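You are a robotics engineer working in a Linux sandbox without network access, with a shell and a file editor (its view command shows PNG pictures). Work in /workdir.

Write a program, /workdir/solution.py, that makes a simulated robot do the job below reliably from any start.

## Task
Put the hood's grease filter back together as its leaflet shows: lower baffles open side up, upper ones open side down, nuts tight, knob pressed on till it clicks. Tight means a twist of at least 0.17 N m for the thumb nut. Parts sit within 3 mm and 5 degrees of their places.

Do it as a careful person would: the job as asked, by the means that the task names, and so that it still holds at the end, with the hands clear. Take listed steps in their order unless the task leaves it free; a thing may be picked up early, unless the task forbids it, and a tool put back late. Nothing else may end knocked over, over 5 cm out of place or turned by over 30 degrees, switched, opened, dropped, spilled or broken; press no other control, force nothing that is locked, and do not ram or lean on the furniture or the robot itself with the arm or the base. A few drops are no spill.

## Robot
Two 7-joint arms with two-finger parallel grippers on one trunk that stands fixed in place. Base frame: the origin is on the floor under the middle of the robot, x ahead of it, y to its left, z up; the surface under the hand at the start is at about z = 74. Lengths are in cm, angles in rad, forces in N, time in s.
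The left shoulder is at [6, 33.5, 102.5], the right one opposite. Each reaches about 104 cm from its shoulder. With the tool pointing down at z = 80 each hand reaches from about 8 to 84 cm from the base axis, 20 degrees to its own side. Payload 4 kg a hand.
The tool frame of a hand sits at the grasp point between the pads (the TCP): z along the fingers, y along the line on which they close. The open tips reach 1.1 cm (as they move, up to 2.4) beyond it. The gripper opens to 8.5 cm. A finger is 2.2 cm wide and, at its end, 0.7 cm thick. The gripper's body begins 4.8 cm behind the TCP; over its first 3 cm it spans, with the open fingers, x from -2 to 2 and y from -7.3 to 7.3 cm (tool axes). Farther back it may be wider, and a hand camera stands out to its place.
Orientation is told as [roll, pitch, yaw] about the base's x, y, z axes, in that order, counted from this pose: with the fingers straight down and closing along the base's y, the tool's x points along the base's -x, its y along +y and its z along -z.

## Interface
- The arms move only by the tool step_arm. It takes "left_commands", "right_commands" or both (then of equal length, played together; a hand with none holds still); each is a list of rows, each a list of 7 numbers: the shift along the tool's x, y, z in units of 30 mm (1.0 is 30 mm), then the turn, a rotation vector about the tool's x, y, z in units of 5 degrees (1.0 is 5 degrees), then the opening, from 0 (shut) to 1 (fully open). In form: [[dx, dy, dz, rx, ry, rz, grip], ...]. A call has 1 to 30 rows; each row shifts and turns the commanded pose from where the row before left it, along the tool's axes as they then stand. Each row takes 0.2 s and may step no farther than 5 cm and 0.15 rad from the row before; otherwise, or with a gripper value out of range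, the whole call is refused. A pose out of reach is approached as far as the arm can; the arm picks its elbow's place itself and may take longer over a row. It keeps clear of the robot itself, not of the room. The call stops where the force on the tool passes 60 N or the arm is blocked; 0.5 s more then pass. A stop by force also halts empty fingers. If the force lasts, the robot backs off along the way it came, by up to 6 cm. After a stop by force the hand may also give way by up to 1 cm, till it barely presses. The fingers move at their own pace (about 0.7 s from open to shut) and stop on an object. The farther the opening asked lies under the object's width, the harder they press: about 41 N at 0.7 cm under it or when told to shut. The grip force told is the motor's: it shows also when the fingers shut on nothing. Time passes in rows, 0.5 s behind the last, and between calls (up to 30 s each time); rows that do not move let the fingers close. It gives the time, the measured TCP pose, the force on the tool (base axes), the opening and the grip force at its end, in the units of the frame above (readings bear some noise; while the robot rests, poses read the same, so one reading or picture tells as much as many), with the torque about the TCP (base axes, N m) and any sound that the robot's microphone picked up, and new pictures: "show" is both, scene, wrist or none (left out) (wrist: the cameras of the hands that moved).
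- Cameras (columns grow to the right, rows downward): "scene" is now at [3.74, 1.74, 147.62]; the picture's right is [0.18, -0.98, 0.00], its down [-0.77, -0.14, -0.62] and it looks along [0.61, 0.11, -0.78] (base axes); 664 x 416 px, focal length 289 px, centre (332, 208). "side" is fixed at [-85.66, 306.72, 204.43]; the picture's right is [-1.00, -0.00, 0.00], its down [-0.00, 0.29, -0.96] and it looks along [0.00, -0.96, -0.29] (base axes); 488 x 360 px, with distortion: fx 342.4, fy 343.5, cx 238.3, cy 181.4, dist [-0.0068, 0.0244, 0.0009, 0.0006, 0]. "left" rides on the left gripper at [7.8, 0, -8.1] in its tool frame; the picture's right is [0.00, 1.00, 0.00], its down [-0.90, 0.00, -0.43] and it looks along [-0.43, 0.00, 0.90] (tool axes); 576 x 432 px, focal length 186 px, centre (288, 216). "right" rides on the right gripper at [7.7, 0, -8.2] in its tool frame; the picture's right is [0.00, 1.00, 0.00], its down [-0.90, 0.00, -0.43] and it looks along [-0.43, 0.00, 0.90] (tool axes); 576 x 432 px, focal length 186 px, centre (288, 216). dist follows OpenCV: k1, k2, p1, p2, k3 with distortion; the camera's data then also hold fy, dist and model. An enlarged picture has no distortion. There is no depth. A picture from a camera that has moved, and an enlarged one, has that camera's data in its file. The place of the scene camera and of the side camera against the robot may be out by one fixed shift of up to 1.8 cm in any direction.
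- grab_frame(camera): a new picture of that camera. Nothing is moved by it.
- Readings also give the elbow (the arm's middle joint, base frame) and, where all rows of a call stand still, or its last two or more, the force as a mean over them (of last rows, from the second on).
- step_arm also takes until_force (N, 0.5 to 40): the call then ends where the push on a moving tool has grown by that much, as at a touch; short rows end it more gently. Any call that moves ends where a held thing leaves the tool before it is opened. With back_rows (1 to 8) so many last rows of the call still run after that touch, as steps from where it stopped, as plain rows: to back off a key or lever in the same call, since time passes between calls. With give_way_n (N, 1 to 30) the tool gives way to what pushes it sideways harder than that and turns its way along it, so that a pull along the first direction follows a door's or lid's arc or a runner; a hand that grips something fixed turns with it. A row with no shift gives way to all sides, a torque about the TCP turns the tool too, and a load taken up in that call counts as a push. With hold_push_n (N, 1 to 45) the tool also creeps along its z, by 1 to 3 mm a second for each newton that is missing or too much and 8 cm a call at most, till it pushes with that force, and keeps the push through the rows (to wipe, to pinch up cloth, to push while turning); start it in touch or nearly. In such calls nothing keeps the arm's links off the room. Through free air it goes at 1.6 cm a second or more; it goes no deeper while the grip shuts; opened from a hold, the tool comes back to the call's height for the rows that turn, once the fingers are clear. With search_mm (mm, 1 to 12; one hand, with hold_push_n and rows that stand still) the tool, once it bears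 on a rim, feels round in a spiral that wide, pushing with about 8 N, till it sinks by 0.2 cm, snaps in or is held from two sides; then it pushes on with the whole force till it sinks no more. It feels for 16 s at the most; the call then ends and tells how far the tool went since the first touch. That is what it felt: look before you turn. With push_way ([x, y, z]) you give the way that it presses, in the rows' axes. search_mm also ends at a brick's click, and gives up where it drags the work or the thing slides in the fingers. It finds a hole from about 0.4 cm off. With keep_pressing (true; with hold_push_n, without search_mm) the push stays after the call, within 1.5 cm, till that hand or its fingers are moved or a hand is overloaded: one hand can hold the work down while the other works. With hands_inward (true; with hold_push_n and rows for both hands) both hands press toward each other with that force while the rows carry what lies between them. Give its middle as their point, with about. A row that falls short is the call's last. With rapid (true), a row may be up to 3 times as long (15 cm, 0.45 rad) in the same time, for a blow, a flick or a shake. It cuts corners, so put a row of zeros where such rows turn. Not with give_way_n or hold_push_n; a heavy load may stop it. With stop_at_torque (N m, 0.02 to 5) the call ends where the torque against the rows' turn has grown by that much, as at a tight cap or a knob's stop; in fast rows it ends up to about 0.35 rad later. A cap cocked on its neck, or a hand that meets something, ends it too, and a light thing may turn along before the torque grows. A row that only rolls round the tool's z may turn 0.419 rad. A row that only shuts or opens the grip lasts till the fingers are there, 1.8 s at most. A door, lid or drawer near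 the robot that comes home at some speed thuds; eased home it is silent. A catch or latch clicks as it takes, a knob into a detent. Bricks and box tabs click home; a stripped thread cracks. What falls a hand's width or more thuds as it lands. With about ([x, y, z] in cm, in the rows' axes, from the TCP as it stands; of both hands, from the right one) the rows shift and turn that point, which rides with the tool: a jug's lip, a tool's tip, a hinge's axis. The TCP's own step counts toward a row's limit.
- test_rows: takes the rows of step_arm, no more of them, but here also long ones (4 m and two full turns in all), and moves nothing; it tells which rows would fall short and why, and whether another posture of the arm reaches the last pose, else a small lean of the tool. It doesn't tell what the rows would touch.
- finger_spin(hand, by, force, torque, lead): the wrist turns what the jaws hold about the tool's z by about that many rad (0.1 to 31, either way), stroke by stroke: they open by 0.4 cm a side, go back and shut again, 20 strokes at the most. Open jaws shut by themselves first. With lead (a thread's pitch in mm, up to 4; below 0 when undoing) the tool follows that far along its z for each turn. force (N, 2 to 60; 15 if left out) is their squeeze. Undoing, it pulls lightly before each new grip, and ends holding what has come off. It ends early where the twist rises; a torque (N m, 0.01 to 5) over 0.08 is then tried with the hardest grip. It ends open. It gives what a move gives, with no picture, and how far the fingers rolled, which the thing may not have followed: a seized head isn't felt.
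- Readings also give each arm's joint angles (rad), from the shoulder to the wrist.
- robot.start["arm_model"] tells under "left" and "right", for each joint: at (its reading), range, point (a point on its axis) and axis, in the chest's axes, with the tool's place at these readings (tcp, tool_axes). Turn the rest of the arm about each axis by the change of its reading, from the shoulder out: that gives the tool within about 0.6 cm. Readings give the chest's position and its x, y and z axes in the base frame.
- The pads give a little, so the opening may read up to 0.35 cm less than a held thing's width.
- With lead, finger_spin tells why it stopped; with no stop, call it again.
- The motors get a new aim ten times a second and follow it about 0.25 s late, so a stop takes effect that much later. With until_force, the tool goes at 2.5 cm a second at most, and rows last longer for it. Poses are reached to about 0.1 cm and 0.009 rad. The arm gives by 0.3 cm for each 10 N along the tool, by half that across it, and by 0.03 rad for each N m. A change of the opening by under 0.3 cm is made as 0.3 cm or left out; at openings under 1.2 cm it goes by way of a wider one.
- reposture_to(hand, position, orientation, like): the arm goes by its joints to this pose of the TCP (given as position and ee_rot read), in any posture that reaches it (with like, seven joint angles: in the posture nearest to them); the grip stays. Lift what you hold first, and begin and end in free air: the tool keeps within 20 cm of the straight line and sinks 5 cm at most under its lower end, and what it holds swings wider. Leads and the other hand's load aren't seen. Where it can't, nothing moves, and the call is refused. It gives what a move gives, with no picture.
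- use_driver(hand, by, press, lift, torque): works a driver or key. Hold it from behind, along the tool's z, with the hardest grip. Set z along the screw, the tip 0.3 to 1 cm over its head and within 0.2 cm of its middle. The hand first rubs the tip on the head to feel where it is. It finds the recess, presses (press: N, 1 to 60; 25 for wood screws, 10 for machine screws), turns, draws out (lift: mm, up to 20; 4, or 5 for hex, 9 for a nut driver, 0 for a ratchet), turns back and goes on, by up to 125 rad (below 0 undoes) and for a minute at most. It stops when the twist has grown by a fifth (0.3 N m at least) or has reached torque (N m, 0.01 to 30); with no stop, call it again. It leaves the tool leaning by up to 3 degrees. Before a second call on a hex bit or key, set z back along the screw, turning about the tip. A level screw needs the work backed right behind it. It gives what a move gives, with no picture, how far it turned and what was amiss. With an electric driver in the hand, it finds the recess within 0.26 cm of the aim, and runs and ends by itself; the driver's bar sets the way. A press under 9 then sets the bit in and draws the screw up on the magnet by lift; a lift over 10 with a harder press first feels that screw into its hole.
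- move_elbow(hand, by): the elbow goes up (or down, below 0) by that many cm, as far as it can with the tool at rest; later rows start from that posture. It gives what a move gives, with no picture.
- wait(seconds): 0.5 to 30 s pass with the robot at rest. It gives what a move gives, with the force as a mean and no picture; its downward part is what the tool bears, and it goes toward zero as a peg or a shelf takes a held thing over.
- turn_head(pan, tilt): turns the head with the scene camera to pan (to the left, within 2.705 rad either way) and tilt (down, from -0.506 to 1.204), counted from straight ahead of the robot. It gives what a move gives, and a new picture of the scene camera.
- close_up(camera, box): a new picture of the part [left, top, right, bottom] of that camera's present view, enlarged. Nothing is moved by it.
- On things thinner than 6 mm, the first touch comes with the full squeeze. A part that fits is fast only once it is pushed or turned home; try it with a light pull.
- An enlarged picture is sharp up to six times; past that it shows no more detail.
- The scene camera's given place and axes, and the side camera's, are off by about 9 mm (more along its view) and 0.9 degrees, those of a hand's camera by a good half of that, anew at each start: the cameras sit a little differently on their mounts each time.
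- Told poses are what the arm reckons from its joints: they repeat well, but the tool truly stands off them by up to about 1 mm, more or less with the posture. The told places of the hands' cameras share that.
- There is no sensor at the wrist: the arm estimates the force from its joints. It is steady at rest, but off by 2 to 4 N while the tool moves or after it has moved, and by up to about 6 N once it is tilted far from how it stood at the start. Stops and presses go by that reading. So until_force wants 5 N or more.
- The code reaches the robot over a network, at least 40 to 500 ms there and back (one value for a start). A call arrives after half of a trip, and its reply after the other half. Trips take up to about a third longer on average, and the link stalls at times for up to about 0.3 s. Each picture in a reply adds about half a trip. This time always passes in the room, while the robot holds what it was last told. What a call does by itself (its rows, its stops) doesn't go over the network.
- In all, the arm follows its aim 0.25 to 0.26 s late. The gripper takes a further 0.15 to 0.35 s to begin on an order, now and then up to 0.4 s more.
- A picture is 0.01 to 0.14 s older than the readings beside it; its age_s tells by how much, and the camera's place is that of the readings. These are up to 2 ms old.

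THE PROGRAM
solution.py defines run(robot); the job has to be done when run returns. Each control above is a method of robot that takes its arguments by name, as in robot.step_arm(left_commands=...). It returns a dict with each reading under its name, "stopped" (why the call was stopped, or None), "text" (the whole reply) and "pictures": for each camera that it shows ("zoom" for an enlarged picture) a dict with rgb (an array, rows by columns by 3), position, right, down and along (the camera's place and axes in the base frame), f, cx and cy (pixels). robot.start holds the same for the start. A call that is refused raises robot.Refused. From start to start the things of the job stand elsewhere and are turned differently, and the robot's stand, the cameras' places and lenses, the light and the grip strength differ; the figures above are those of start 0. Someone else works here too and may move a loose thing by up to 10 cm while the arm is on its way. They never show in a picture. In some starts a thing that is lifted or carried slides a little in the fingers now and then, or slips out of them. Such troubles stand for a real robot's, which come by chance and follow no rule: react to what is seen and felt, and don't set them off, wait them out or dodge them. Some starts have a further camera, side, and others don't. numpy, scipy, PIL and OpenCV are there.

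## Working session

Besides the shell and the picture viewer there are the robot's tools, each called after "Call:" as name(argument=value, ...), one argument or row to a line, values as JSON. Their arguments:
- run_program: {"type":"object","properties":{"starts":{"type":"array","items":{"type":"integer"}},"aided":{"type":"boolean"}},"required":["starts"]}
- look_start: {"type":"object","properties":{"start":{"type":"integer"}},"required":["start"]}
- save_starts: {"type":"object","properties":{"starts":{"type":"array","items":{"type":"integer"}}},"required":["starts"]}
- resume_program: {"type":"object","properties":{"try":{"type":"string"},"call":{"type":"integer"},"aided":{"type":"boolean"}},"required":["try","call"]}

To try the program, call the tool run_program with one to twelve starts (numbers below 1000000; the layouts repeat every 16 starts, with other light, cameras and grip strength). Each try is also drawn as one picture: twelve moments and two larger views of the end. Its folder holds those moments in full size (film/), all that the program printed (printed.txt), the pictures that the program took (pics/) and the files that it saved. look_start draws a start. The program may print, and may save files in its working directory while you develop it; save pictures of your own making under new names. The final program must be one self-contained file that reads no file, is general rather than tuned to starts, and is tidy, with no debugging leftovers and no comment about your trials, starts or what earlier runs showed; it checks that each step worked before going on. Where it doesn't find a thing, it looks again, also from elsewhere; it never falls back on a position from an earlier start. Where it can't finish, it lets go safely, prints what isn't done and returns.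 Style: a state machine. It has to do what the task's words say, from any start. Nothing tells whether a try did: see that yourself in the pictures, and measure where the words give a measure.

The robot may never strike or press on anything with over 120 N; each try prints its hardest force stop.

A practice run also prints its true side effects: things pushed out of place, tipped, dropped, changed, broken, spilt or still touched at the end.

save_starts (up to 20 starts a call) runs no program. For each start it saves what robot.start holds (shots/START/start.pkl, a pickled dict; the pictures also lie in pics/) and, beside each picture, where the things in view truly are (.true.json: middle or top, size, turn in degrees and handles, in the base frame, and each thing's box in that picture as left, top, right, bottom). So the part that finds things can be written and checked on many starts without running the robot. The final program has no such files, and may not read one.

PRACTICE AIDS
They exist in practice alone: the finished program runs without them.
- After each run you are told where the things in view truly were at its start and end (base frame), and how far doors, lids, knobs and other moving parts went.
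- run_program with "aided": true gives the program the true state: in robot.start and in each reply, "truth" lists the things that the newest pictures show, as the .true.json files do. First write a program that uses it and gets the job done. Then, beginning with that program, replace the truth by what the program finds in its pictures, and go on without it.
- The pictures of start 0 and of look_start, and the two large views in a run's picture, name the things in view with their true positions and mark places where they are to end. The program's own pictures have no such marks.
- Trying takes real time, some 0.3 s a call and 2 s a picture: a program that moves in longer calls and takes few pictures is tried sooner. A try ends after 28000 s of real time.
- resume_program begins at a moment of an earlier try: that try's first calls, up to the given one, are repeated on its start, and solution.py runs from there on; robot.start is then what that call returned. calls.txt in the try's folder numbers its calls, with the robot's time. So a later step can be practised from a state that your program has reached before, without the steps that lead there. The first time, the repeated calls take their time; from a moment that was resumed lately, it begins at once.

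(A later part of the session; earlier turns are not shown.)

```bash
cd /workdir; for n in 2 4; do echo == $n; grep -n "^state\|Trouble\|^grip\|CRASH" runs/017_start$n/trace.txt | head -50 | cut -c1-220; done
```

```text
== 2
1:state prepare
46:state survey
77:state choose
78:state examine
85:state judge
87:state pick_up
88:grip upper baffle right 0 3.0 0.0 [47. 14. 89.] 0.0
97:state turn_over
125:Trouble: the right arm fell short of its aim
126:state recover
129:Trouble: the right arm fell short of its aim
130:state recover
133:Trouble: the right arm fell short of its aim
134:state recover
137:Trouble: the right arm fell short of its aim
138:state recover
141:Trouble: the right arm fell short of its aim
142:state recover
145:Trouble: the right arm fell short of its aim
146:state recover
149:Trouble: the right arm fell short of its aim
150:state recover
153:Trouble: the right arm fell short of its aim
154:state recover
157:Trouble: the right arm fell short of its aim
158:state recover
161:Trouble: the right arm fell short of its aim
162:state recover
165:Trouble: the right arm fell short of its aim
166:state recover
169:Trouble: the right arm fell short of its aim
170:state recover
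173:Trouble: the right arm fell short of its aim
174:state recover
177:Trouble: the right arm fell short of its aim
178:state recover
181:Trouble: the right arm fell short of its aim
182:state recover
185:Trouble: the right arm fell short of its aim
186:state recover
189:Trouble: the right arm fell short of its aim
190:state recover
193:Trouble: the right arm fell short of its aim
194:state recover
197:Trouble: the right arm fell short of its aim
198:state recover
201:Trouble: the right arm fell short of its aim
202:state recover
205:Trouble: the right arm fell short of its aim
206:state recover
== 4
1:state prepare
46:state survey
74:state choose
75:state examine
82:state judge
84:state pick_up
85:grip upper baffle right 0 3.0 0.0 [47. 14. 89.] 0.0
93:state turn_over
121:Trouble: the right arm fell short of its aim
122:state recover
125:Trouble: the right arm fell short of its aim
126:state recover
129:Trouble: the right arm fell short of its aim
130:state recover
133:Trouble: the right arm fell short of its aim
134:state recover
137:Trouble: the right arm fell short of its aim
138:state recover
141:Trouble: the right arm fell short of its aim
142:state recover
145:Trouble: the right arm fell short of its aim
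146:state recover
149:Trouble: the right arm fell short of its aim
150:state recover
153:Trouble: the right arm fell short of its aim
154:state recover
157:Trouble: the right arm fell short of its aim
158:state recover
161:Trouble: the right arm fell short of its aim
162:state recover
165:Trouble: the right arm fell short of its aim
166:state recover
169:Trouble: the right arm fell short of its aim
170:state recover
173:Trouble: the right arm fell short of its aim
174:state recover
177:Trouble: the right arm fell short of its aim
178:state recover
181:Trouble: the right arm fell short of its aim
182:state recover
185:Trouble: the right arm fell short of its aim
186:state recover
189:Trouble: the right arm fell short of its aim
190:state recover
193:Trouble: the right arm fell short of its aim
194:state recover
197:Trouble: the right arm fell short of its aim
198:state recover
201:Trouble: the right arm fell short of its aim
202:state recover
```

```bash
cd /workdir; cat src/a_geometry.py src/b_parts.py src/c_vision.py
```

```text
"""Puts the hood's grease filter back together as its leaflet shows.

The parts are found with the hand cameras, by fitting edge models to the pictures. The far studs
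lie beyond the reach of an upright hand, so the loose frame is drawn nearer for the work and pushed
back afterwards. Lengths are in cm, angles in rad, forces in N; poses are 4 x 4 matrices.
"""
import itertools
from dataclasses import dataclass
from functools import cached_property, lru_cache

import cv2
import numpy as np
from numpy.linalg import inv, norm
from scipy.spatial import ConvexHull
from scipy.spatial.transform import Rotation

SIDES = (-1, 1)
UP = np.array([0.0, 0.0, 1.0])


class Trouble(Exception):
    """A step did not go as expected; the state machine looks again and goes on from there."""


# ------------------------------------------------------------------ poses

def turn(vector):
    return Rotation.from_rotvec(vector).as_matrix()


def turn_vector(axes):
    return Rotation.from_matrix(axes[:3, :3]).as_rotvec()


def pose(position=(0, 0, 0), axes=np.eye(3)):
    matrix = np.eye(4)
    matrix[:3, :3], matrix[:3, 3] = axes, position
    return matrix


def level(position, yaw=0.0):
    return pose(position, turn(yaw * UP))


def nudge(step):
    """The pose made of a shift (first three numbers) and a rotation vector (last three), or many at once."""
    matrix = np.tile(np.eye(4), (*step.shape[:-1], 1, 1))
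    matrix[..., :3, :3], matrix[..., :3, 3] = turn(step[..., 3:]), step[..., :3]
    return matrix


def placed(matrix, points):
    return np.asarray(points) @ matrix[:3, :3].T + matrix[:3, 3]


def unit(vectors):
    return vectors / (norm(vectors, axis=-1, keepdims=True) + 1e-12)


def raised(matrix, height):
    return pose(height * UP) @ matrix


def yaw_of(matrix):
    return np.arctan2(matrix[1, 0], matrix[0, 0])


def tilt_of(matrix):
    return np.arccos(np.clip(matrix[2, 2], -1, 1))


def wrapped(angle, period=2 * np.pi):
    return (angle + period / 2) % period - period / 2


# ------------------------------------------------------------------ shapes

class Shape:
    """A union of boxes (x0, x1, y0, y1, z0, z1) and upright rods (x, y, radius, z0, z1).

    Holes (x, y, radius, z) only add their rims to the edges that a camera can see.
    """

    def __init__(self, boxes=(), rods=(), holes=()):
        self.boxes = np.sort(np.reshape(boxes, (-1, 3, 2)), axis=2)
        self.rods, self.holes = np.reshape(rods, (-1, 5)), holes
        rims = [self._ring(x, y, radius, z) for x, y, radius, *ends in rods for z in ends]
        edges = np.concatenate([*self._box_edges(), *rims])
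        points, _, first, second = edges.transpose(1, 0, 2)
        filled = sum(self.contains(points + 0.01 * (a * first + b * second)).astype(int)
                     for a in SIDES for b in SIDES)
        edges = np.concatenate([edges[filled % 2 == 1], *(self._ring(*hole) for hole in holes)])
        self.points, self.tangents = edges[:, 0], edges[:, 1]
        self.radius = norm(self.points, axis=1).max()
        self.half_length, self.half_width, self.height = self.points.max(axis=0)
        self.round = not len(self.boxes)

    def _box_edges(self):
        axes = np.eye(3)
        for box, (i, j, k) in itertools.product(self.boxes, ((0, 1, 2), (1, 2, 0), (2, 0, 1))):
            length = box[i, 1] - box[i, 0]
            count = int(np.clip(length / 0.25, 1, 28))
            for a, b in itertools.product(box[j], box[k]):
                along = box[i, 0] + length * (np.arange(count) + 0.5) / count
                points = np.outer(along, axes[i]) + a * axes[j] + b * axes[k]
                yield np.stack(np.broadcast_arrays(points, axes[i], axes[j], axes[k]), axis=1)

    @staticmethod
    def _ring(x, y, radius, z):
        angles = np.linspace(0, 2 * np.pi, int(6 + 36 * radius), endpoint=False)
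        outward = np.stack([np.cos(angles), np.sin(angles), 0 * angles], axis=1)
        parts = [x, y, z] + radius * outward, np.cross(UP, outward), outward, UP
        return np.stack(np.broadcast_arrays(*parts), axis=1)

    def upside_down(self, dome=0.0):
        top = self.height + dome
        return Shape([(*x, *y, *(top - z)) for x, y, z in self.boxes],
                     [(*circle, top - high, top - low) for *circle, low, high in self.rods],
                     [(*circle, top - z) for *circle, z in self.holes])

    def edges(self, eye):
        """Points and tangents of the edges, with the rods' outlines as they show from the eye."""
        points, tangents = [self.points], [self.tangents]
        for x, y, radius, low, high in self.rods:
            bearing = np.arctan2(eye[1] - y, eye[0] - x)
            half = np.arccos(radius / max(np.hypot(eye[0] - x, eye[1] - y), radius))
            heights = np.arange(low + 0.1, high - 0.05, 0.15)
            for angle in (bearing - half, bearing + half):
                foot = [x + radius * np.cos(angle), y + radius * np.sin(angle), 0]
                points.append(foot + np.outer(heights, UP))
                tangents.append(np.tile(UP, (len(heights), 1)))
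        return np.concatenate(points), np.concatenate(tangents)

    def distance(self, points):
        """Signed distance of each point from the shape."""
        points = np.asarray(points)[:, None]
        beyond_boxes = np.maximum(self.boxes[..., 0] - points, points - self.boxes[..., 1])
        radial = norm(points[..., :2] - self.rods[:, :2], axis=2) - self.rods[:, 2]
        axial = np.maximum(self.rods[:, 3] - points[..., 2], points[..., 2] - self.rods[:, 4])
        beyond = np.concatenate([beyond_boxes, np.stack([radial, axial, np.minimum(axial, 0)], 2)], 1)
        outside = norm(np.maximum(beyond, 0), axis=2)
        return np.where(outside > 0, outside, beyond.max(axis=2)).min(axis=1)

    def contains(self, points):
        return self.distance(points) <= 0

    def hides(self, points, eye, skin=0.02):
        """Which of the points the shape hides from the eye."""
        points = points[:, None]
        way = eye - points + 1e-9
        ends = (self.boxes[..., 0] + skin - points) / way, (self.boxes[..., 1] - skin - points) / way
        enter, leave = np.minimum(*ends).max(axis=2), np.maximum(*ends).min(axis=2)
        offset, flat = points[..., :2] - self.rods[:, :2], way[..., :2]
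        speed = (flat ** 2).sum(axis=2)
        middle = -(offset * flat).sum(axis=2) / speed
        slack = middle ** 2 - ((offset ** 2).sum(axis=2) - (self.rods[:, 2] - skin) ** 2) / speed
        half = np.sqrt(np.maximum(slack, 0))
        ends = [(z - points[..., 2]) / way[..., 2] for z in (self.rods[:, 3] + skin, self.rods[:, 4] - skin)]
        enter = np.hstack([enter, np.maximum(middle - half, np.minimum(*ends))])
        leave = np.hstack([leave, np.minimum(middle + half, np.maximum(*ends))])
        return ((enter < leave) & (leave > 0) & (enter < 1)).any(axis=1)


@dataclass(eq=False)
class Thing:
    shape: Shape
    pose: np.ndarray

    @property
    def position(self):
        return self.pose[:3, 3]

    @property
    def middle(self):
        return placed(self.pose, self.shape.height / 2 * UP)

    def points(self):
        return placed(self.pose, self.shape.points)

    def distance(self, points):
        return self.shape.distance(placed(inv(self.pose), points))

    def gap(self, other):
        return min(self.distance(other.points()).min(), other.distance(self.points()).min())

    def stray(self, place):
        """How far the thing's ends are from where they would be in that place, either way round."""
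        ends = self.shape.points * ([0, 0, 1] if self.shape.round else 1)
        return min(norm(placed(self.pose, ends) - placed(place, ends * [way, way, 1]), axis=1).max() for way in SIDES)


# ------------------------------------------------------------------ the filter's parts

# Every part has its origin under its middle as it lies in the filter, and its length along x.
# The frame's x runs along the baffles, away from the robot.
TABLE_Z, BOARD_Z = 74.0, 75.2
RIM_Z, LEDGE_Z, POST_Z, STUD_Z = 2.23, 0.45, 2.03, 4.02
PIN_X, PITCH, WALL_X = 7.2, 4.2, 9.925
STUD_X, STUD_Y = 8.81, 11.6
LOWER_ROWS = PITCH * np.array([-2, 2, -1, 0, 1])
UPPER_ROWS = PITCH * np.array([1.5, 0.5, -0.5, -1.5])

FRAME = Shape(
    boxes=[(-10.08, 10.08, 10.45 * s, 12.75 * s, 0, RIM_Z) for s in SIDES]
    + [(9.77 * s, 10.08 * s, -10.45, 10.45, 0, RIM_Z) for s in SIDES]
    + [(6.2 * s, 9.77 * s, -10.45, 10.45, 0, LEDGE_Z) for s in SIDES]
    + [(6.4 * s, 8.0 * s, y - 0.5, y + 0.5, LEDGE_Z, POST_Z) for s in SIDES for y in UPPER_ROWS],
    rods=[(PIN_X * s, y, 0.23, LEDGE_Z, 1.1) for s in SIDES for y in LOWER_ROWS]
    + [(PIN_X * s, y, 0.23, POST_Z, 2.65) for s in SIDES for y in UPPER_ROWS]
    + [(STUD_X * s, STUD_Y * t, 0.29, RIM_Z, STUD_Z - 0.13) for s in SIDES for t in SIDES])
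KNOB_PIN = Shape(rods=[(0, 0, 0.4, 0, 0.8), (0, 0, 0.24, 0.8, 1.05)])
LOWER = Shape(boxes=[(-9.5, 9.5, 1.335 * s, 1.5 * s, 0, 1.17) for s in SIDES] + [(-9.5, 9.5, -1.335, 1.335, 0, 0.15)],
              holes=[(PIN_X * s, 0, 0.31, z) for s in SIDES for z in (0, 0.15)])
BAR = Shape(boxes=[(-12.8, 12.8, -0.89, 0.89, 0, 0.87)], holes=[(STUD_Y * s, 0, 0.37, 0.87) for s in SIDES])
NUT = Shape(rods=[(0, 0, 0.705, 0, 0.5), (0, 0, 1.233, 0.5, 1.4)], holes=[(0, 0, 0.32, z) for z in (0, 1.4)])
KNOB = Shape(rods=[(0, 0, 0.79, 0, 1.65), (0, 0, 1.15, 1.55, 2.45)], holes=[(0, 0, 0.42, 0), (0, 0, 0.8, 1.2)])
UPPER, UPTURNED_NUT, UPTURNED_KNOB = LOWER.upside_down(), NUT.upside_down(), KNOB.upside_down(dome=0.22)
# The ways in which each part can lie flat: on its hollow side, or with that side up.
KINDS = (UPPER, LOWER), (BAR,), (NUT, UPTURNED_NUT), (KNOB, UPTURNED_KNOB)
NAMES = {LOWER: "lower baffle", UPPER: "upper baffle", BAR: "clamp bar", NUT: "thumb nut", KNOB: "knob",
         UPTURNED_NUT: "upturned thumb nut", UPTURNED_KNOB: "upturned knob"}


@dataclass(eq=False)
class Seat:
    """A part's place in the frame. The part meets its pins when it is the entry's height over it."""
    shape: Shape
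    place: np.ndarray
    entry: float
    filled: bool = False
    forced: bool = False
    done: bool = False
    efforts: int = 0


def leaflet_seats(knob_side):
    return [*(Seat(LOWER, level((0, y, LEDGE_Z)), 1.6) for y in LOWER_ROWS),
            *(Seat(UPPER, level((0, y, POST_Z - 1.0)), 0.9) for y in UPPER_ROWS),
            *(Seat(BAR, level((STUD_X * s, 0, RIM_Z), np.pi / 2), 1.8) for s in (1, -1)),
            *(Seat(NUT, level((STUD_X * s, STUD_Y * t, RIM_Z + 0.9)), 0.9) for s in (1, -1) for t in SIDES),
            Seat(KNOB, level((0, STUD_Y * knob_side, RIM_Z)), 1.1)]


def frame_with(seats):
    """The frame and the parts in these seats as one shape."""
    boxes = [placed(seat.place, box.T).T for seat in seats for box in seat.shape.boxes]
    rods = [(*seat.place[:2, 3], radius, *np.add(ends, seat.place[2, 3]))
            for seat in seats for _, _, radius, *ends in seat.shape.rods]
    return Shape([*FRAME.boxes, *boxes], [*FRAME.rods, *rods])


def kinds_of(shape):
    return next(kinds for kinds in KINDS if shape in kinds)


def tip_length(opening):
    """How far the fingertips reach beyond the TCP at this opening."""
    return np.sqrt(5.75 ** 2 - (opening / 2 - 0.55) ** 2) - 3.3


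@lru_cache(maxsize=None)
def gripper_shape(opening, with_camera=False):
    inner, tip = opening / 2, tip_length(opening)
    boxes = [(-2, 2, -7.3, 7.3, -8, -4.8), (-4, 4, -4.5, 4.5, -20, -7.8)]
    for s in SIDES:
        boxes += [(-1.1, 1.1, s * inner, s * (inner + 0.7), tip - 3.8, tip),
                  (-0.75, 0.75, s * (inner + 0.7), s * (inner + 0.95), tip - 1.4, tip - 1),
                  (-0.75, 0.75, s * (inner + 0.7), s * (inner + 1.35), tip - 2, tip - 1.4),
                  (-1.1, 1.1, s * (inner + 0.7), s * (inner + 1.9), tip - 4, tip - 2),
                  (-2, 2, s * inner / 2, s * (inner + 3), -4.8, tip - 3.6),
                  (-1.5, 1.5, s * inner, s * (inner + 4.5), -4.8, tip - 5.2)]
    return Shape(boxes + [(4, 11, -4.5, 4.5, -13, -6)] * with_camera)


# ------------------------------------------------------------------ fitting shapes to pictures

DIRECTIONS = 8
EDGE_CONTRAST = 4.0


class View:
    """A hand camera's picture, with the camera's pose and the gripper that stands in front of it."""

    def __init__(self, picture, mount_error=np.eye(4), gripper=None, tint=None):
        axes = np.stack([picture[name] for name in ("right", "down", "along")], axis=1)
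        self.told = pose(picture["position"], Rotation.from_matrix(axes).as_matrix())
        self.camera = self.told @ mount_error
        self.gripper, self.tint = gripper, tint
        self.focal = picture["f"]
        self.centre = np.array([picture["cx"], picture["cy"]]) - 0.5
        self.rgb = np.asarray(picture["rgb"])
        self.size = np.array(self.rgb.shape[1::-1])
        self.image = cv2.GaussianBlur(16 * np.sqrt(self.rgb.astype(np.float32) + 4), (0, 0), 0.7)

    def pixels(self, points):
        """Pixels of points that are given in the camera's axes."""
        return self.centre + self.focal * points[..., :2] / np.maximum(points[..., 2:], 0.1)

    def project(self, points):
        return self.pixels(placed(inv(self.camera), points))

    def rays(self, pixels):
        return np.insert((pixels - self.centre) / self.focal, 2, 1, axis=-1) @ self.camera[:3, :3].T

    def lookup(self, image, points):
        """The image's values at the pixels of these points."""
        pixels = np.clip(np.rint(self.project(points)), 0, self.size - 1).astype(int)
        return image[pixels[..., 1], pixels[..., 0]]

    def sees(self, points, things=()):
        pixels = self.project(points)
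        seen = ((pixels > 3) & (pixels < self.size - 4)).all(axis=1)
        for thing in (self.gripper, *things):
            inward = inv(thing.pose)
            seen[seen] = ~thing.shape.hides(placed(inward, points[seen]), placed(inward, self.camera[:3, 3]))
        return seen

    def visible_edges(self, thing, others):
        points, tangents = thing.shape.edges(placed(inv(thing.pose), self.camera[:3, 3]))
        seen = self.sees(placed(thing.pose, points), [thing, *others])
        return points[seen], tangents[seen]

    def trace(self, to_camera, points, tangents):
        """Pixels of edge points, and the edges' normals there."""
        pixels = self.pixels(placed(to_camera, points))
        along = self.pixels(placed(to_camera, points + 0.01 * tangents)) - pixels
        return pixels, unit(along[:, ::-1] * [1, -1])

    @cached_property
    def edge_distances(self):
        """For each direction, how far every pixel is from an edge that faces that way."""
        slopes = np.stack([cv2.Sobel(self.image, cv2.CV_32F, *order) for order in ((1, 0), (0, 1))])
        strongest = (slopes ** 2).sum(axis=0).argmax(axis=2)
        dx, dy = np.take_along_axis(slopes, strongest[None, ..., None], axis=3)[..., 0]
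        edges = cv2.Canny(dx.astype(np.int16), dy.astype(np.int16), 5 * EDGE_CONTRAST, 10 * EDGE_CONTRAST,
                          L2gradient=True) > 0
        facing = np.arctan2(dy, dx) * DIRECTIONS / np.pi
        masks = (edges & (abs(wrapped(facing - k, DIRECTIONS)) < 1) for k in range(DIRECTIONS))
        return np.minimum([cv2.distanceTransform(np.uint8(~mask), cv2.DIST_L2, 3) for mask in masks], 1000)

    def misses(self, poses, points, tangents):
        """For each of the poses, how many pixels each edge point is from a like edge of the picture."""
        to_camera = np.float32(inv(self.camera) @ poses).transpose(0, 2, 1)
        spots = np.float32(points) @ to_camera[:, :3, :3] + to_camera[:, 3:, :3]
        ways = np.float32(tangents) @ to_camera[:, :3, :3]
        ways = ways[..., :2] * spots[..., 2:] - spots[..., :2] * ways[..., 2:]
        facing = np.rint(np.arctan2(-ways[..., 0], ways[..., 1]) * (DIRECTIONS / np.pi)).astype(int) % DIRECTIONS
        pixels = np.clip(np.rint(self.pixels(spots)), 0, self.size - 1).astype(int)
        return self.edge_distances[facing, pixels[..., 1], pixels[..., 0]]

    def nearest_edges(self, pixels, normals, width):
        """Offset and contrast of the likeliest edge along each normal, within about this many pixels."""
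        offsets = np.arange(-np.ceil(2.5 * width) - 1, np.ceil(2.5 * width) + 1.1, 0.5)
        across = pixels[:, None] + normals[:, None] * offsets[:, None]
        along = normals[:, None, ::-1] * [1, -1]
        profile = np.mean([cv2.remap(self.image, np.float32(across + k * along), None, cv2.INTER_LINEAR,
                                     borderMode=cv2.BORDER_REPLICATE) for k in range(-2, 3)], axis=0)
        slope = norm(profile[:, 2:] - profile[:, :-2], axis=2)
        before, here, after = slope[:, :-2], slope[:, 1:-1], slope[:, 2:]
        contrast = np.where((here >= before) & (here > after), here, 0)
        peak = offsets[2:-2] + 0.25 * (before - after) / np.minimum(before - 2 * here + after, -1e-6)
        best = (np.sqrt(contrast) * np.exp(-0.5 * (offsets[2:-2] / width) ** 2)).argmax(axis=1)
        rows = np.arange(len(best))
        return np.clip(peak[rows, best], offsets[0], offsets[-1]), contrast[rows, best]

    def scale(self, thing):
        """Pixels for a cm at the thing."""
        return self.focal / max(placed(inv(self.camera), thing.position)[2], 5.0)


def search(thing, views, spread, others):
    """The pose within about twice the spread (shift and turn in its own axes) that suits the edges best."""
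    random = np.random.default_rng(0)
    edges = [(view, *view.visible_edges(thing, others)) for view in views]
    edges = [(view, *random.permutation(np.stack(seen, axis=1))[:250 // len(views)].transpose(1, 0, 2))
             for view, *seen in edges if len(seen[0]) >= 10]
    if not edges:
        return thing.pose
    reach = views[0].scale(thing) * max(spread[:3].max(), spread[3:].max() * thing.shape.radius)
    steps = random.uniform(-2, 2, (4000, 6)) * np.where(np.arange(4000) % 4, 1, 0.3)[:, None]
    for fineness in (0.2, 0.1, 0.05, 0.025, 0.012):
        poses = thing.pose @ nudge(steps * spread)
        misses = np.hstack([view.misses(poses, *seen) for view, *seen in edges]) / max(fineness * reach, 1.2)
        scores = (1 / (1 + misses ** 2)).mean(axis=1) - 0.003 * (steps ** 2)[:, spread > 0].sum(axis=1)
        best = steps[np.argsort(-scores)[:40]]
        steps = np.concatenate([best, np.repeat(best, 25, axis=0) + random.normal(0, fineness, (1000, 6))])
    return thing.pose @ nudge(best[0] * spread)


def refine(thing, views, others, to_camera, start, spread, widths):
    """Robust least squares: the numbers for which the edges, put by to_camera(numbers, view), lie on the
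    pictures' edges. The numbers are expected within the spread of zero. Also gives the share of edges found."""
    edges = [(view, *view.visible_edges(thing, others)) for view in views]
    edges = [entry for entry in edges if len(entry[1]) >= 10]
    numbers, found = np.array(start, float), 0.0
    for width in widths if edges else ():
        slopes, misses, weights, hits = [], [], [], []
        for view, points, tangents in edges:
            grain = max(1.0, 0.04 * view.scale(thing))
            pixels, normals = view.trace(to_camera(numbers, view), points, tangents)
            offsets, contrast = view.nearest_edges(pixels, normals, width * grain)
            moved = [view.pixels(placed(to_camera(numbers + 1e-3 * step, view), points))
                     for step in np.diag(spread)]
            slopes.append(1e3 * ((moved - pixels) * normals).sum(axis=2).T / grain)
            misses.append(offsets / grain)
            weights.append(np.clip(contrast / (2 * EDGE_CONTRAST), 0, 1) ** 2)
            hits.append((abs(offsets) < 1.2 * grain) & (contrast > EDGE_CONTRAST))
        slopes, misses, weights = map(np.concatenate, (slopes, misses, weights))
        step, astray = np.zeros(len(spread)), numbers / np.maximum(spread, 1e-9)
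        for _ in range(4):
            weighted = slopes.T * weights / (1 + ((misses - slopes @ step) / (0.4 * width)) ** 2)
            step = np.linalg.solve(weighted @ slopes + np.eye(len(step)), weighted @ misses - astray)
        numbers, found = numbers + step * spread, np.concatenate(hits).mean()
    return numbers, found


def fit(thing, views, spread, others):
    """The thing as the pictures show it, near where it is expected, and the share of its edges found."""
    spread = np.array(spread, float)
    others = [other for other in others if other is not thing]
    rough = Thing(thing.shape, search(thing, views, spread, others))
    offset = inv(thing.pose) @ rough.pose
    step, found = refine(rough, views, others, lambda numbers, view: inv(view.camera) @ thing.pose @ nudge(numbers),
                         np.r_[offset[:3, 3], turn_vector(offset)], spread, (2, 1.5, 1.2, 1, 1))
    return Thing(thing.shape, thing.pose @ nudge(step)), found


def calibrate(frame, views, others):
    """The error of the camera's mount and the frame's pose, from views of the frame at several headings."""
    spread = np.r_[[0.5] * 3, [0.01] * 3, 1, 1, 0.05, 0.002, 0.002, 0.03, ([0.03] * 3 + [0.001] * 3) * len(views)]
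    start = np.zeros(len(spread))
    for k, view in enumerate(views):
        seen, _ = fit(frame, [view], (0.6, 0.6, 0.4, 0.01, 0.01, 0.015), others)
        view.camera = frame.pose @ inv(seen.pose) @ view.camera
        offset = inv(view.told) @ view.camera
        start[12 + 6 * k:18 + 6 * k] = np.r_[offset[:3, 3], turn_vector(offset)]

    def to_camera(numbers, view):
        posture = numbers[12 + 6 * views.index(view):][:6]
        return inv(view.told @ nudge(numbers[:6] + posture)) @ frame.pose @ nudge(numbers[6:12])

    numbers, found = refine(frame, views, others, to_camera, start, spread, (2, 2, 1.5, 1, 1))
    worst_posture = abs(numbers[12:].reshape(-1, 6)[:, :3]).max()
    return nudge(numbers[:6]), frame.pose @ nudge(numbers[6:12]), found > 0.5 and worst_posture < 0.2
```

```bash
cd /workdir; cat src/d_survey.py src/d_whunt.py
```

```text
# ------------------------------------------------------------------ finding the loose parts

TINTS = {"wood": (0, 0), "table": (-0.24, 0.06), "steel": (-0.11, 0.19), "brass": (0.1, -0.6)}


def log_colour(rgb):
    """Red and blue against green, and brightness, as logarithms: a colour cast only shifts them."""
    logs = np.log(np.asarray(rgb, np.float32) + 4)
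    return np.stack([logs[..., 0] - logs[..., 1], logs[..., 2] - logs[..., 1], logs.mean(axis=-1)], axis=-1)


def wood_tint(frame, view):
    """The board's colour in this camera, as it shows through the empty frame."""
    points = placed(frame.pose, [(x, y, 0) for x in np.arange(-4, 4, 0.4) for y in np.arange(-8, 8, 0.4)])
    return np.median(log_colour(view.lookup(view.rgb, points[view.sees(points, [frame])])), axis=0) * [1, 1, 0]


def materials(rgb, tint, ground):
    """Masks of what the pixels show. The ground is a mask of pixels that are mostly board or table."""
    colour = log_colour(cv2.GaussianBlur(rgb, (0, 0), 0.7)) - tint
    nearest = norm(colour[..., None, :2] - np.array(list(TINTS.values())), axis=3).argmin(axis=2)
    masks = {name: nearest == k for k, name in enumerate(TINTS)}
    masks["black"] = (colour[..., 2] < np.median(colour[ground][:, 2]) - 0.7) & (colour[..., 1] > 0.05)
    masks["steel"] &= ~masks["black"]
    return masks


def tipped_over(shape, upright, tip):
    """The pose of a part that is turned about its middle by this rotation vector and rests on the same ground."""
    axes = turn(tip) @ upright[:3, :3]
    position = upright[:3, 3] - axes[:, 2] * shape.height / 2
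    return pose((*position[:2], upright[2, 3] - (shape.points @ axes[2]).min()), axes)


class Bench:
    """The table and the board on it. The leaflets stand right behind the board."""

    def __init__(self, board_outline, table_outline):
        centre, size, degrees = cv2.minAreaRect(np.float32(board_outline))
        quarters = int(round(degrees / 90))
        self.pose = level((*centre, BOARD_Z), np.radians(degrees - 90 * quarters))
        self.half_size = x, y = np.roll(size, quarters) / 2
        self.board = Thing(Shape([(-x, x, -y, y, TABLE_Z - BOARD_Z, 0)]), self.pose)
        self.surroundings = Thing(Shape([(-80, x + 2, -80, 80, TABLE_Z - BOARD_Z - 5, TABLE_Z - BOARD_Z),
                                         (x + 2, x + 12, -80, 80, -5, 40)]), self.pose)
        outline = np.concatenate([table_outline, self.board.points()[:, :2]])
        in_front = (outline - centre) @ self.pose[:2, 0] < x + 2
        self.table_edges = ConvexHull(outline[in_front]).equations

    def beyond_table(self, points):
        return (points[..., :2] @ self.table_edges[:, :2].T + self.table_edges[:, 2]).max(axis=-1)

    def beyond_board(self, points):
        return (abs(placed(inv(self.pose), points)[..., :2]) - self.half_size).max(axis=-1)

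    def outward(self, point):
        """The way across the board's nearest edge."""
        local = placed(inv(self.pose), point)[:2]
        axis = (abs(local) - self.half_size).argmax()
        return np.sign(local[axis]) * self.pose[:3, axis]

    def rests(self, shape, where):
        """The ways in which a part may lie about there: on the board, on the table, or tipped over the edge."""
        flat = level((*where[:2, 3], BOARD_Z), yaw_of(where))
        beyond, overhang = self.beyond_board(flat[:3, 3]), self.beyond_board(placed(flat, shape.points))
        rests = [flat] * int(beyond < 1) + [raised(flat, TABLE_Z - BOARD_Z)] * int(beyond > -1)
        if overhang.min() < 1.5 and beyond > -1:
            hinge = np.cross(UP, self.outward(flat[:3, 3]))
            rests += [tipped_over(shape, raised(flat, TABLE_Z - BOARD_Z), angle * hinge)
                      for angle in ((1.0, 1.5) if shape.round else (0.15, 0.3, 0.45))]
        return rests

    def free_spots(self, part, obstacles, room):
        """Level places for the part that are this far from all obstacles, the nearest first."""
        shape, grid = part.shape, np.arange(-30, 30.1, 1.5)
        middles = part.position + [(x, y, 0) for x in grid for y in grid]
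        reach = shape.half_length - shape.half_width
        spots = []
        for yaw in {yaw_of(part.pose), np.pi / 2} if reach > 1 else {0}:
            spine = middles[:, None] + np.outer(np.linspace(-reach, reach, int(reach) + 1), turn(yaw * UP)[:, 0])
            beyond = self.beyond_board(spine)
            on_board = beyond.max(axis=1) < -shape.half_width - 1
            free = on_board | (beyond.min(axis=1) > shape.half_width + 2.5)
            free &= self.beyond_table(spine).max(axis=1) < -shape.half_width - 2
            spine[..., 2] = np.where(on_board, BOARD_Z, TABLE_Z)[:, None]
            for thing in obstacles:
                gaps = thing.distance(spine[free].reshape(-1, 3) + UP).reshape(-1, spine.shape[1])
                free[free] = gaps.min(axis=1) > shape.half_width + room
            spots += [level(middle, yaw) for middle in spine[free].mean(axis=1)]
        return sorted(spots, key=lambda spot: norm(spot[:2, 3] - part.position[:2]))


class Plan:
    """The table from above, put together from views and sorted by material."""

    CELL, CORNER, CELLS = 0.25, np.array([20.0, -68.0]), (544, 288)

    def __init__(self, views, screens=()):
        rows, columns = np.indices(self.CELLS)
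        self.ground = self.place(np.stack([columns, rows], axis=-1))
        self.masks, steepest = {}, np.full(self.CELLS, 0.5)
        for view in views:
            coarse = self.ground[::4, ::4]
            seen = cv2.erode(np.uint8(view.sees(coarse.reshape(-1, 3), screens)).reshape(coarse.shape[:2]), None)
            steep = unit(view.camera[:3, 3] - self.ground)[..., 2] * np.kron(seen, np.ones((4, 4)))
            flat = cv2.remap(view.rgb, np.float32(view.project(self.ground)), None, cv2.INTER_LINEAR)
            for name, mask in materials(flat, view.tint, steep > 0.7).items():
                self.masks[name] = np.where(steep > steepest, mask, self.masks.get(name, False))
            steepest = np.maximum(steep, steepest)

    def place(self, cells):
        flat = self.CORNER + self.CELL * np.asarray(cells)
        return np.concatenate([flat, np.full_like(flat[..., :1], BOARD_Z + 0.5)], axis=-1)

    def patch(self, material, joined_over):
        """Points of the material's largest patch, with gaps of that width bridged."""
        mask = cv2.morphologyEx(np.uint8(self.masks[material]), cv2.MORPH_OPEN, np.ones((5, 5)))
        bridge = np.ones((int(joined_over / self.CELL),) * 2)
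        _, labels, stats, _ = cv2.connectedComponentsWithStats(cv2.dilate(mask, bridge))
        if len(stats) < 2:
            raise Trouble(f"the {material} was not found")
        return self.ground[(labels == 1 + stats[1:, cv2.CC_STAT_AREA].argmax()) & (mask > 0)][:, :2]

    def keep(self, cells):
        self.masks = {name: mask & cells for name, mask in self.masks.items()}

    def around(self, where, length, width):
        """The cells outside of a rectangle."""
        local = abs(placed(inv(where), self.ground))
        return (local[..., 0] > length / 2) | (local[..., 1] > width / 2)

    def find(self, mask, shape, least):
        """Scores and poses of the mask's patches that have this shape's size, best first."""
        length, width = 2 * shape.half_length - 0.2, 2 * shape.half_width - 0.1
        reach = np.arange(-length / 2 - 1.5, length / 2 + 1.6, self.CELL)
        x, y = np.meshgrid(reach - reach.mean(), reach - reach.mean())
        yaws = [0.0] if shape.round else np.radians(np.arange(-88, 92, 4))
        kernels = []
        for yaw in yaws:
            beyond = np.maximum(abs(x * np.cos(yaw) + y * np.sin(yaw)) - length / 2,
                                abs(y * np.cos(yaw) - x * np.sin(yaw)) - width / 2)
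            inside, border = beyond <= 0, (beyond > 0.3) & (beyond < 1.0)
            kernels.append(inside / inside.sum() - 0.6 * border / border.sum())
        mask, found = np.float32(mask), []
        while True:
            scores = np.stack([cv2.filter2D(mask, -1, k, borderType=cv2.BORDER_CONSTANT) for k in kernels])
            k, row, column = np.unravel_index(scores.argmax(), scores.shape)
            if scores[k, row, column] < least:
                return found
            found.append((scores[k, row, column], level(self.place((column, row)), yaws[k])))
            mask *= self.around(found[-1][1], length + 1.5, width + 1.2)


def best_fit(guesses, views, others, enough=0.85):
    """Of the guesses (a thing and its spread each), the one that suits the pictures best, and how well."""
    best, best_share = None, -1
    for thing, spread in guesses:
        seen, share = fit(thing, views, spread, others)
        if share > best_share + 0.02:
            best, best_share = seen, share
        if share > enough:
            break
    return best, best_share


def usual_guesses(shape, where, bench):
    """The part lying about there on the bench, flat or tipped over the board's edge."""
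    for rest in bench.rests(shape, where):
        if tilt_of(rest) < 0.1:
            yield Thing(shape, rest), (0.8, 0.8, 0.08, 0, 0, 0) if shape.round else (0.7, 0.5, 0.08, 0.005, 0.005, 0.04)
        elif not shape.round:
            yield Thing(shape, rest), (0.7, 0.5, 0.2, 0.06, 0.02, 0.04)
        elif shape in (NUT, KNOB):
            yield Thing(shape, rest), (0.7, 0.7, 0.6, 0.2, 0.2, 0)


def identify(part, views, bench, others):
    """What a part is and how it lies on the bench that was seen only roughly, and how well that suits the pictures."""
    fits = [best_fit(usual_guesses(shape, part.pose, bench), views, others) for shape in kinds_of(part.shape)]
    # The hollow side of a part shows all the edges of its plain side and more, so it wins a near tie.
    plain, hollow = fits[0], fits[-1]
    return hollow if hollow[1] > plain[1] - 0.06 else plain


def loose_parts(views, bench, assembly):
    """The parts that lie about the frame, roughly placed."""
    frame = assembly[0]
    plan = Plan(views, assembly)
    open_ground = (bench.beyond_table(plan.ground) < -0.7) & plan.around(frame.pose, 21, 26.5)
    plan.keep(open_ground)
    parts = []
    for material, shape, least in (("steel", LOWER, 0.4), ("black", BAR, 0.5)):
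        for _, where in plan.find(plan.masks[material], shape, least):
            view = min(views, key=lambda view: norm(view.camera[:3, 3] - where[:3, 3]))
            parts.append(identify(Thing(shape, where), [view], bench, assembly)[0])
            open_ground &= plan.around(parts[-1].pose, 2 * shape.half_length + 2.5, 2 * shape.half_width + 2.5)
    open_ground &= placed(inv(bench.pose), plan.ground)[..., 0] < bench.half_size[0] - 1.5
    singles = [Plan([view], assembly) for view in views]
    for material, shape, most in (("brass", NUT, 5), ("black", KNOB, 1)):
        spots = [spot for single in singles for spot in single.find(single.masks[material] & open_ground, shape, 0.25)]
        kept = []
        for _, where in sorted(spots, key=lambda spot: -spot[0]):
            if all(norm(where[:2, 3] - other.position[:2]) > 2.3 for other in kept):
                kept.append(Thing(shape, bench.rests(shape, where)[0]))
        parts += kept[:most]
    return parts


# ------------------------------------------------------------------ finding a fallen part

class Hunt:
    """The search of two views for a part that lies anyhow, somewhere among things that are known.

    A pose gains by each of the part's edges that the views show, and by each known edge that they lack and
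    that the part would hide. It loses where it is the other way round.
    """

    PAR, RANGE, LOWEST, HIGHEST = 0.6, 16, TABLE_Z - 0.4, BOARD_Z + 6.6

    def __init__(self, views, known):
        self.views, self.known = views, known
        self.random = np.random.default_rng(0)
        self.known_edges = [[np.concatenate(column) for column in zip(*(self.edges(view, thing) for thing in known))]
                            for view in views]

    def edges(self, view, thing):
        """The points of the thing's edges that should show, and what each is worth."""
        points, tangents = view.visible_edges(thing, [other for other in self.known if other is not thing])
        near = 2.1 if thing in self.known else 1.5
        return placed(thing.pose, points), (view.misses(thing.pose[None], points, tangents)[0] < near) - self.PAR

    def gain(self, thing):
        return sum(self.edges(view, thing)[1].sum() - worth[~view.sees(points, [thing])].sum()
                   for view, (points, worth) in zip(self.views, self.known_edges))

    def rough_gains(self, shape, poses):
        """About the gains of a long part, for many poses at once."""
        few = self.random.permutation(len(shape.points))[:120]
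        angles = np.arange(24) * np.pi / 12
        visible = np.array([~shape.hides(shape.points[few], [4, 20 * np.cos(a), 20 * np.sin(a)]) for a in angles])
        spine = [(x, 0, shape.height / 2, 1) for x in np.linspace(-0.9, 0.9, 12) * shape.half_length]
        spines = (poses @ np.transpose(spine))[:, :3].transpose(0, 2, 1)
        gains = 0
        for view, (points, worth) in zip(self.views, self.known_edges):
            eyes = inv(poses) @ view.camera[:, 3]
            shown = visible[np.rint(np.arctan2(eyes[:, 2], eyes[:, 1]) / angles[1]).astype(int)]
            fits = 1 / (1 + (view.misses(poses, shape.points[few], shape.tangents[few]) / 2) ** 2)
            gains += (shown * (fits - self.PAR / 2)).mean(axis=1) * len(shape.points)
            columns, rows = np.rint(view.project(points)).astype(int).T
            density, scale = np.zeros(view.size[::-1]), view.scale(Thing(shape, poses[0]))
            np.add.at(density, (rows, columns), worth * scale ** 2)
            density = cv2.GaussianBlur(density, (0, 0), 0.6 * shape.half_width * scale)
            gains -= view.lookup(density, spines).mean(axis=1) * 4 * shape.half_length * shape.half_width
        return gains

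    def lines(self, around):
        """The ends of the nearly level lines in space that the two views may show."""
        detector, segments, lines = cv2.createLineSegmentDetector(cv2.LSD_REFINE_STD, 1.0, 0.6, 1.0), [], []
        for view in self.views:
            ends = detector.detect(np.uint8(view.image.mean(axis=2).clip(0, 255)))[0].reshape(-1, 2, 2)
            segments.append((view.camera[:3, 3], view.rays(ends[norm(ends[:, 0] - ends[:, 1], axis=1) > 20])))
        for (eye, rays), (other_eye, other_rays) in itertools.permutations(segments):
            for first, last in other_rays:
                normal = np.cross(first, last)
                ends = eye + rays * ((other_eye - eye) @ normal / (rays @ normal + 1e-12))[..., None]
                after, before = (np.cross(first, ends - other_eye) @ normal, np.cross(ends - other_eye, last) @ normal)
                lines.append(ends[(after > 0).any(axis=1) & (before > 0).any(axis=1)])
        lines = np.concatenate(lines)
        heights, lengths = lines[..., 2], norm(lines[:, 1] - lines[:, 0], axis=1)
        return lines[(heights.min(axis=1) > self.LOWEST) & (heights.max(axis=1) < self.HIGHEST)
                     & (np.ptp(heights, axis=1) < 0.35 * lengths) & (lengths > 2.5) & (lengths < 26)
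                     & (norm(lines.mean(axis=1) - around, axis=1) < self.RANGE + 2)]

    def long_guesses(self, part, count=20000):
        """The likeliest of many poses in which one of the part's long edges lies on a line."""
        lines, random, kinds = self.lines(part.middle), self.random, kinds_of(part.shape)
        for shape in kinds if len(lines) else ():
            start, end = random.choice(lines, count).transpose(1, 0, 2)
            along, across = unit(end - start), unit(np.cross(UP, end - start))
            poses = nudge(np.pad((start + end) / 2, ((0, 0), (0, 3))))
            poses[:, :3, :3] = np.stack([along, across, np.cross(along, across)], axis=2)
            rolls, shifts = np.zeros((2, count, 6))
            rolls[:, 3] = random.normal(0, 0.6, count).clip(-1.6, 1.6)
            slack = np.maximum(shape.half_length - norm(end - start, axis=1) / 2, 0.2)
            shifts[:, 0] = random.uniform(-1.5, 1.5, count).clip(-1, 1) * slack
            shifts[:, 1] = random.choice(SIDES, count) * shape.half_width
            shifts[:, 2] = random.choice([0, -shape.height], count)
            poses, kept = poses @ nudge(rolls) @ nudge(shifts), []
            for where in poses[np.argsort(-self.rough_gains(shape, poses))[:1500]]:
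                if len(kept) < 12 // len(kinds) and all(other.stray(where) > 1 for other in kept):
                    kept.append(Thing(shape, where))
                    yield kept[-1], (0.4, 0.15, 0.15, 0.1, 0.012, 0.012)

    @staticmethod
    def round_guesses(part):
        """The part turned every way about its middle."""
        for shape, tilts in zip(kinds_of(part.shape), (np.radians([0, 30, 60, 90, 120]), np.radians([0, 30]))):
            for tilt in tilts:
                for bearing in np.linspace(0, 2 * np.pi, int(1 + 11 * np.sin(tilt)), endpoint=False):
                    where = pose(part.middle, turn(tilt * turn(bearing * UP)[:, 0])) @ pose(-shape.height / 2 * UP)
                    yield Thing(shape, where), (0.25, 0.25, 0.25, 0.2, 0.2, 0)

    def spot(self, part):
        """An upright pose at the place where both views show a blob of the round part's colour."""
        flat, heights = slice(-self.RANGE, self.RANGE, 0.25), slice(self.LOWEST + 0.8, self.HIGHEST, 0.25)
        places = np.mgrid[flat, flat, heights].reshape(3, -1).T + part.middle * [1, 1, 0]
        material, alike = ("brass", kinds_of(NUT)) if part.shape in kinds_of(NUT) else ("black", [BAR])
        scores = 1
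        for view in self.views:
            mask = np.float32(materials(view.rgb, view.tint, np.ones(view.size[::-1], bool))[material])
            for thing in (thing for thing in self.known if thing.shape in alike):
                cv2.fillConvexPoly(mask, cv2.convexHull(np.int32(view.project(thing.points()))), 0)
            core, halo = (cv2.GaussianBlur(mask, (0, 0), size * view.scale(part)) for size in (0.7, 2))
            scores = scores * view.lookup(np.maximum(core - 0.7 * halo, 0), places)
        places = places[np.argsort(-scores)[:(scores > 0.03).sum()]]
        for view in self.views:
            places = places[view.sees(places)]
        if not len(places):
            raise Trouble(f"the {NAMES[part.shape]} is not to be seen")
        return level(places[0] - part.shape.height / 2 * UP)

    def find(self, part):
        """The part in the pose that gains most, other than that of a known part."""
        guesses = self.round_guesses(part) if part.shape.round else self.long_guesses(part)
        fits = [(fit(thing, self.views, spread, self.known)[0], spread) for thing, spread in guesses]
        taken = [thing.middle for thing in self.known if thing.shape in NAMES]
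        fits = [entry for entry in fits if all(norm(entry[0].middle - middle) > 0.8 for middle in taken)]
        fits.sort(key=lambda entry: -self.gain(entry[0]))
        fits = [fit(thing, self.views, np.divide(spread, 2), self.known) for thing, spread in fits[:3]]
        best = max((thing for thing, share in fits if share > self.PAR), key=self.gain, default=None)
        if not best or (not part.shape.round and self.gain(best) < 0.25 * len(part.shape.points)):
            raise Trouble(f"the {NAMES[part.shape]} is not to be made out")
        return best
```

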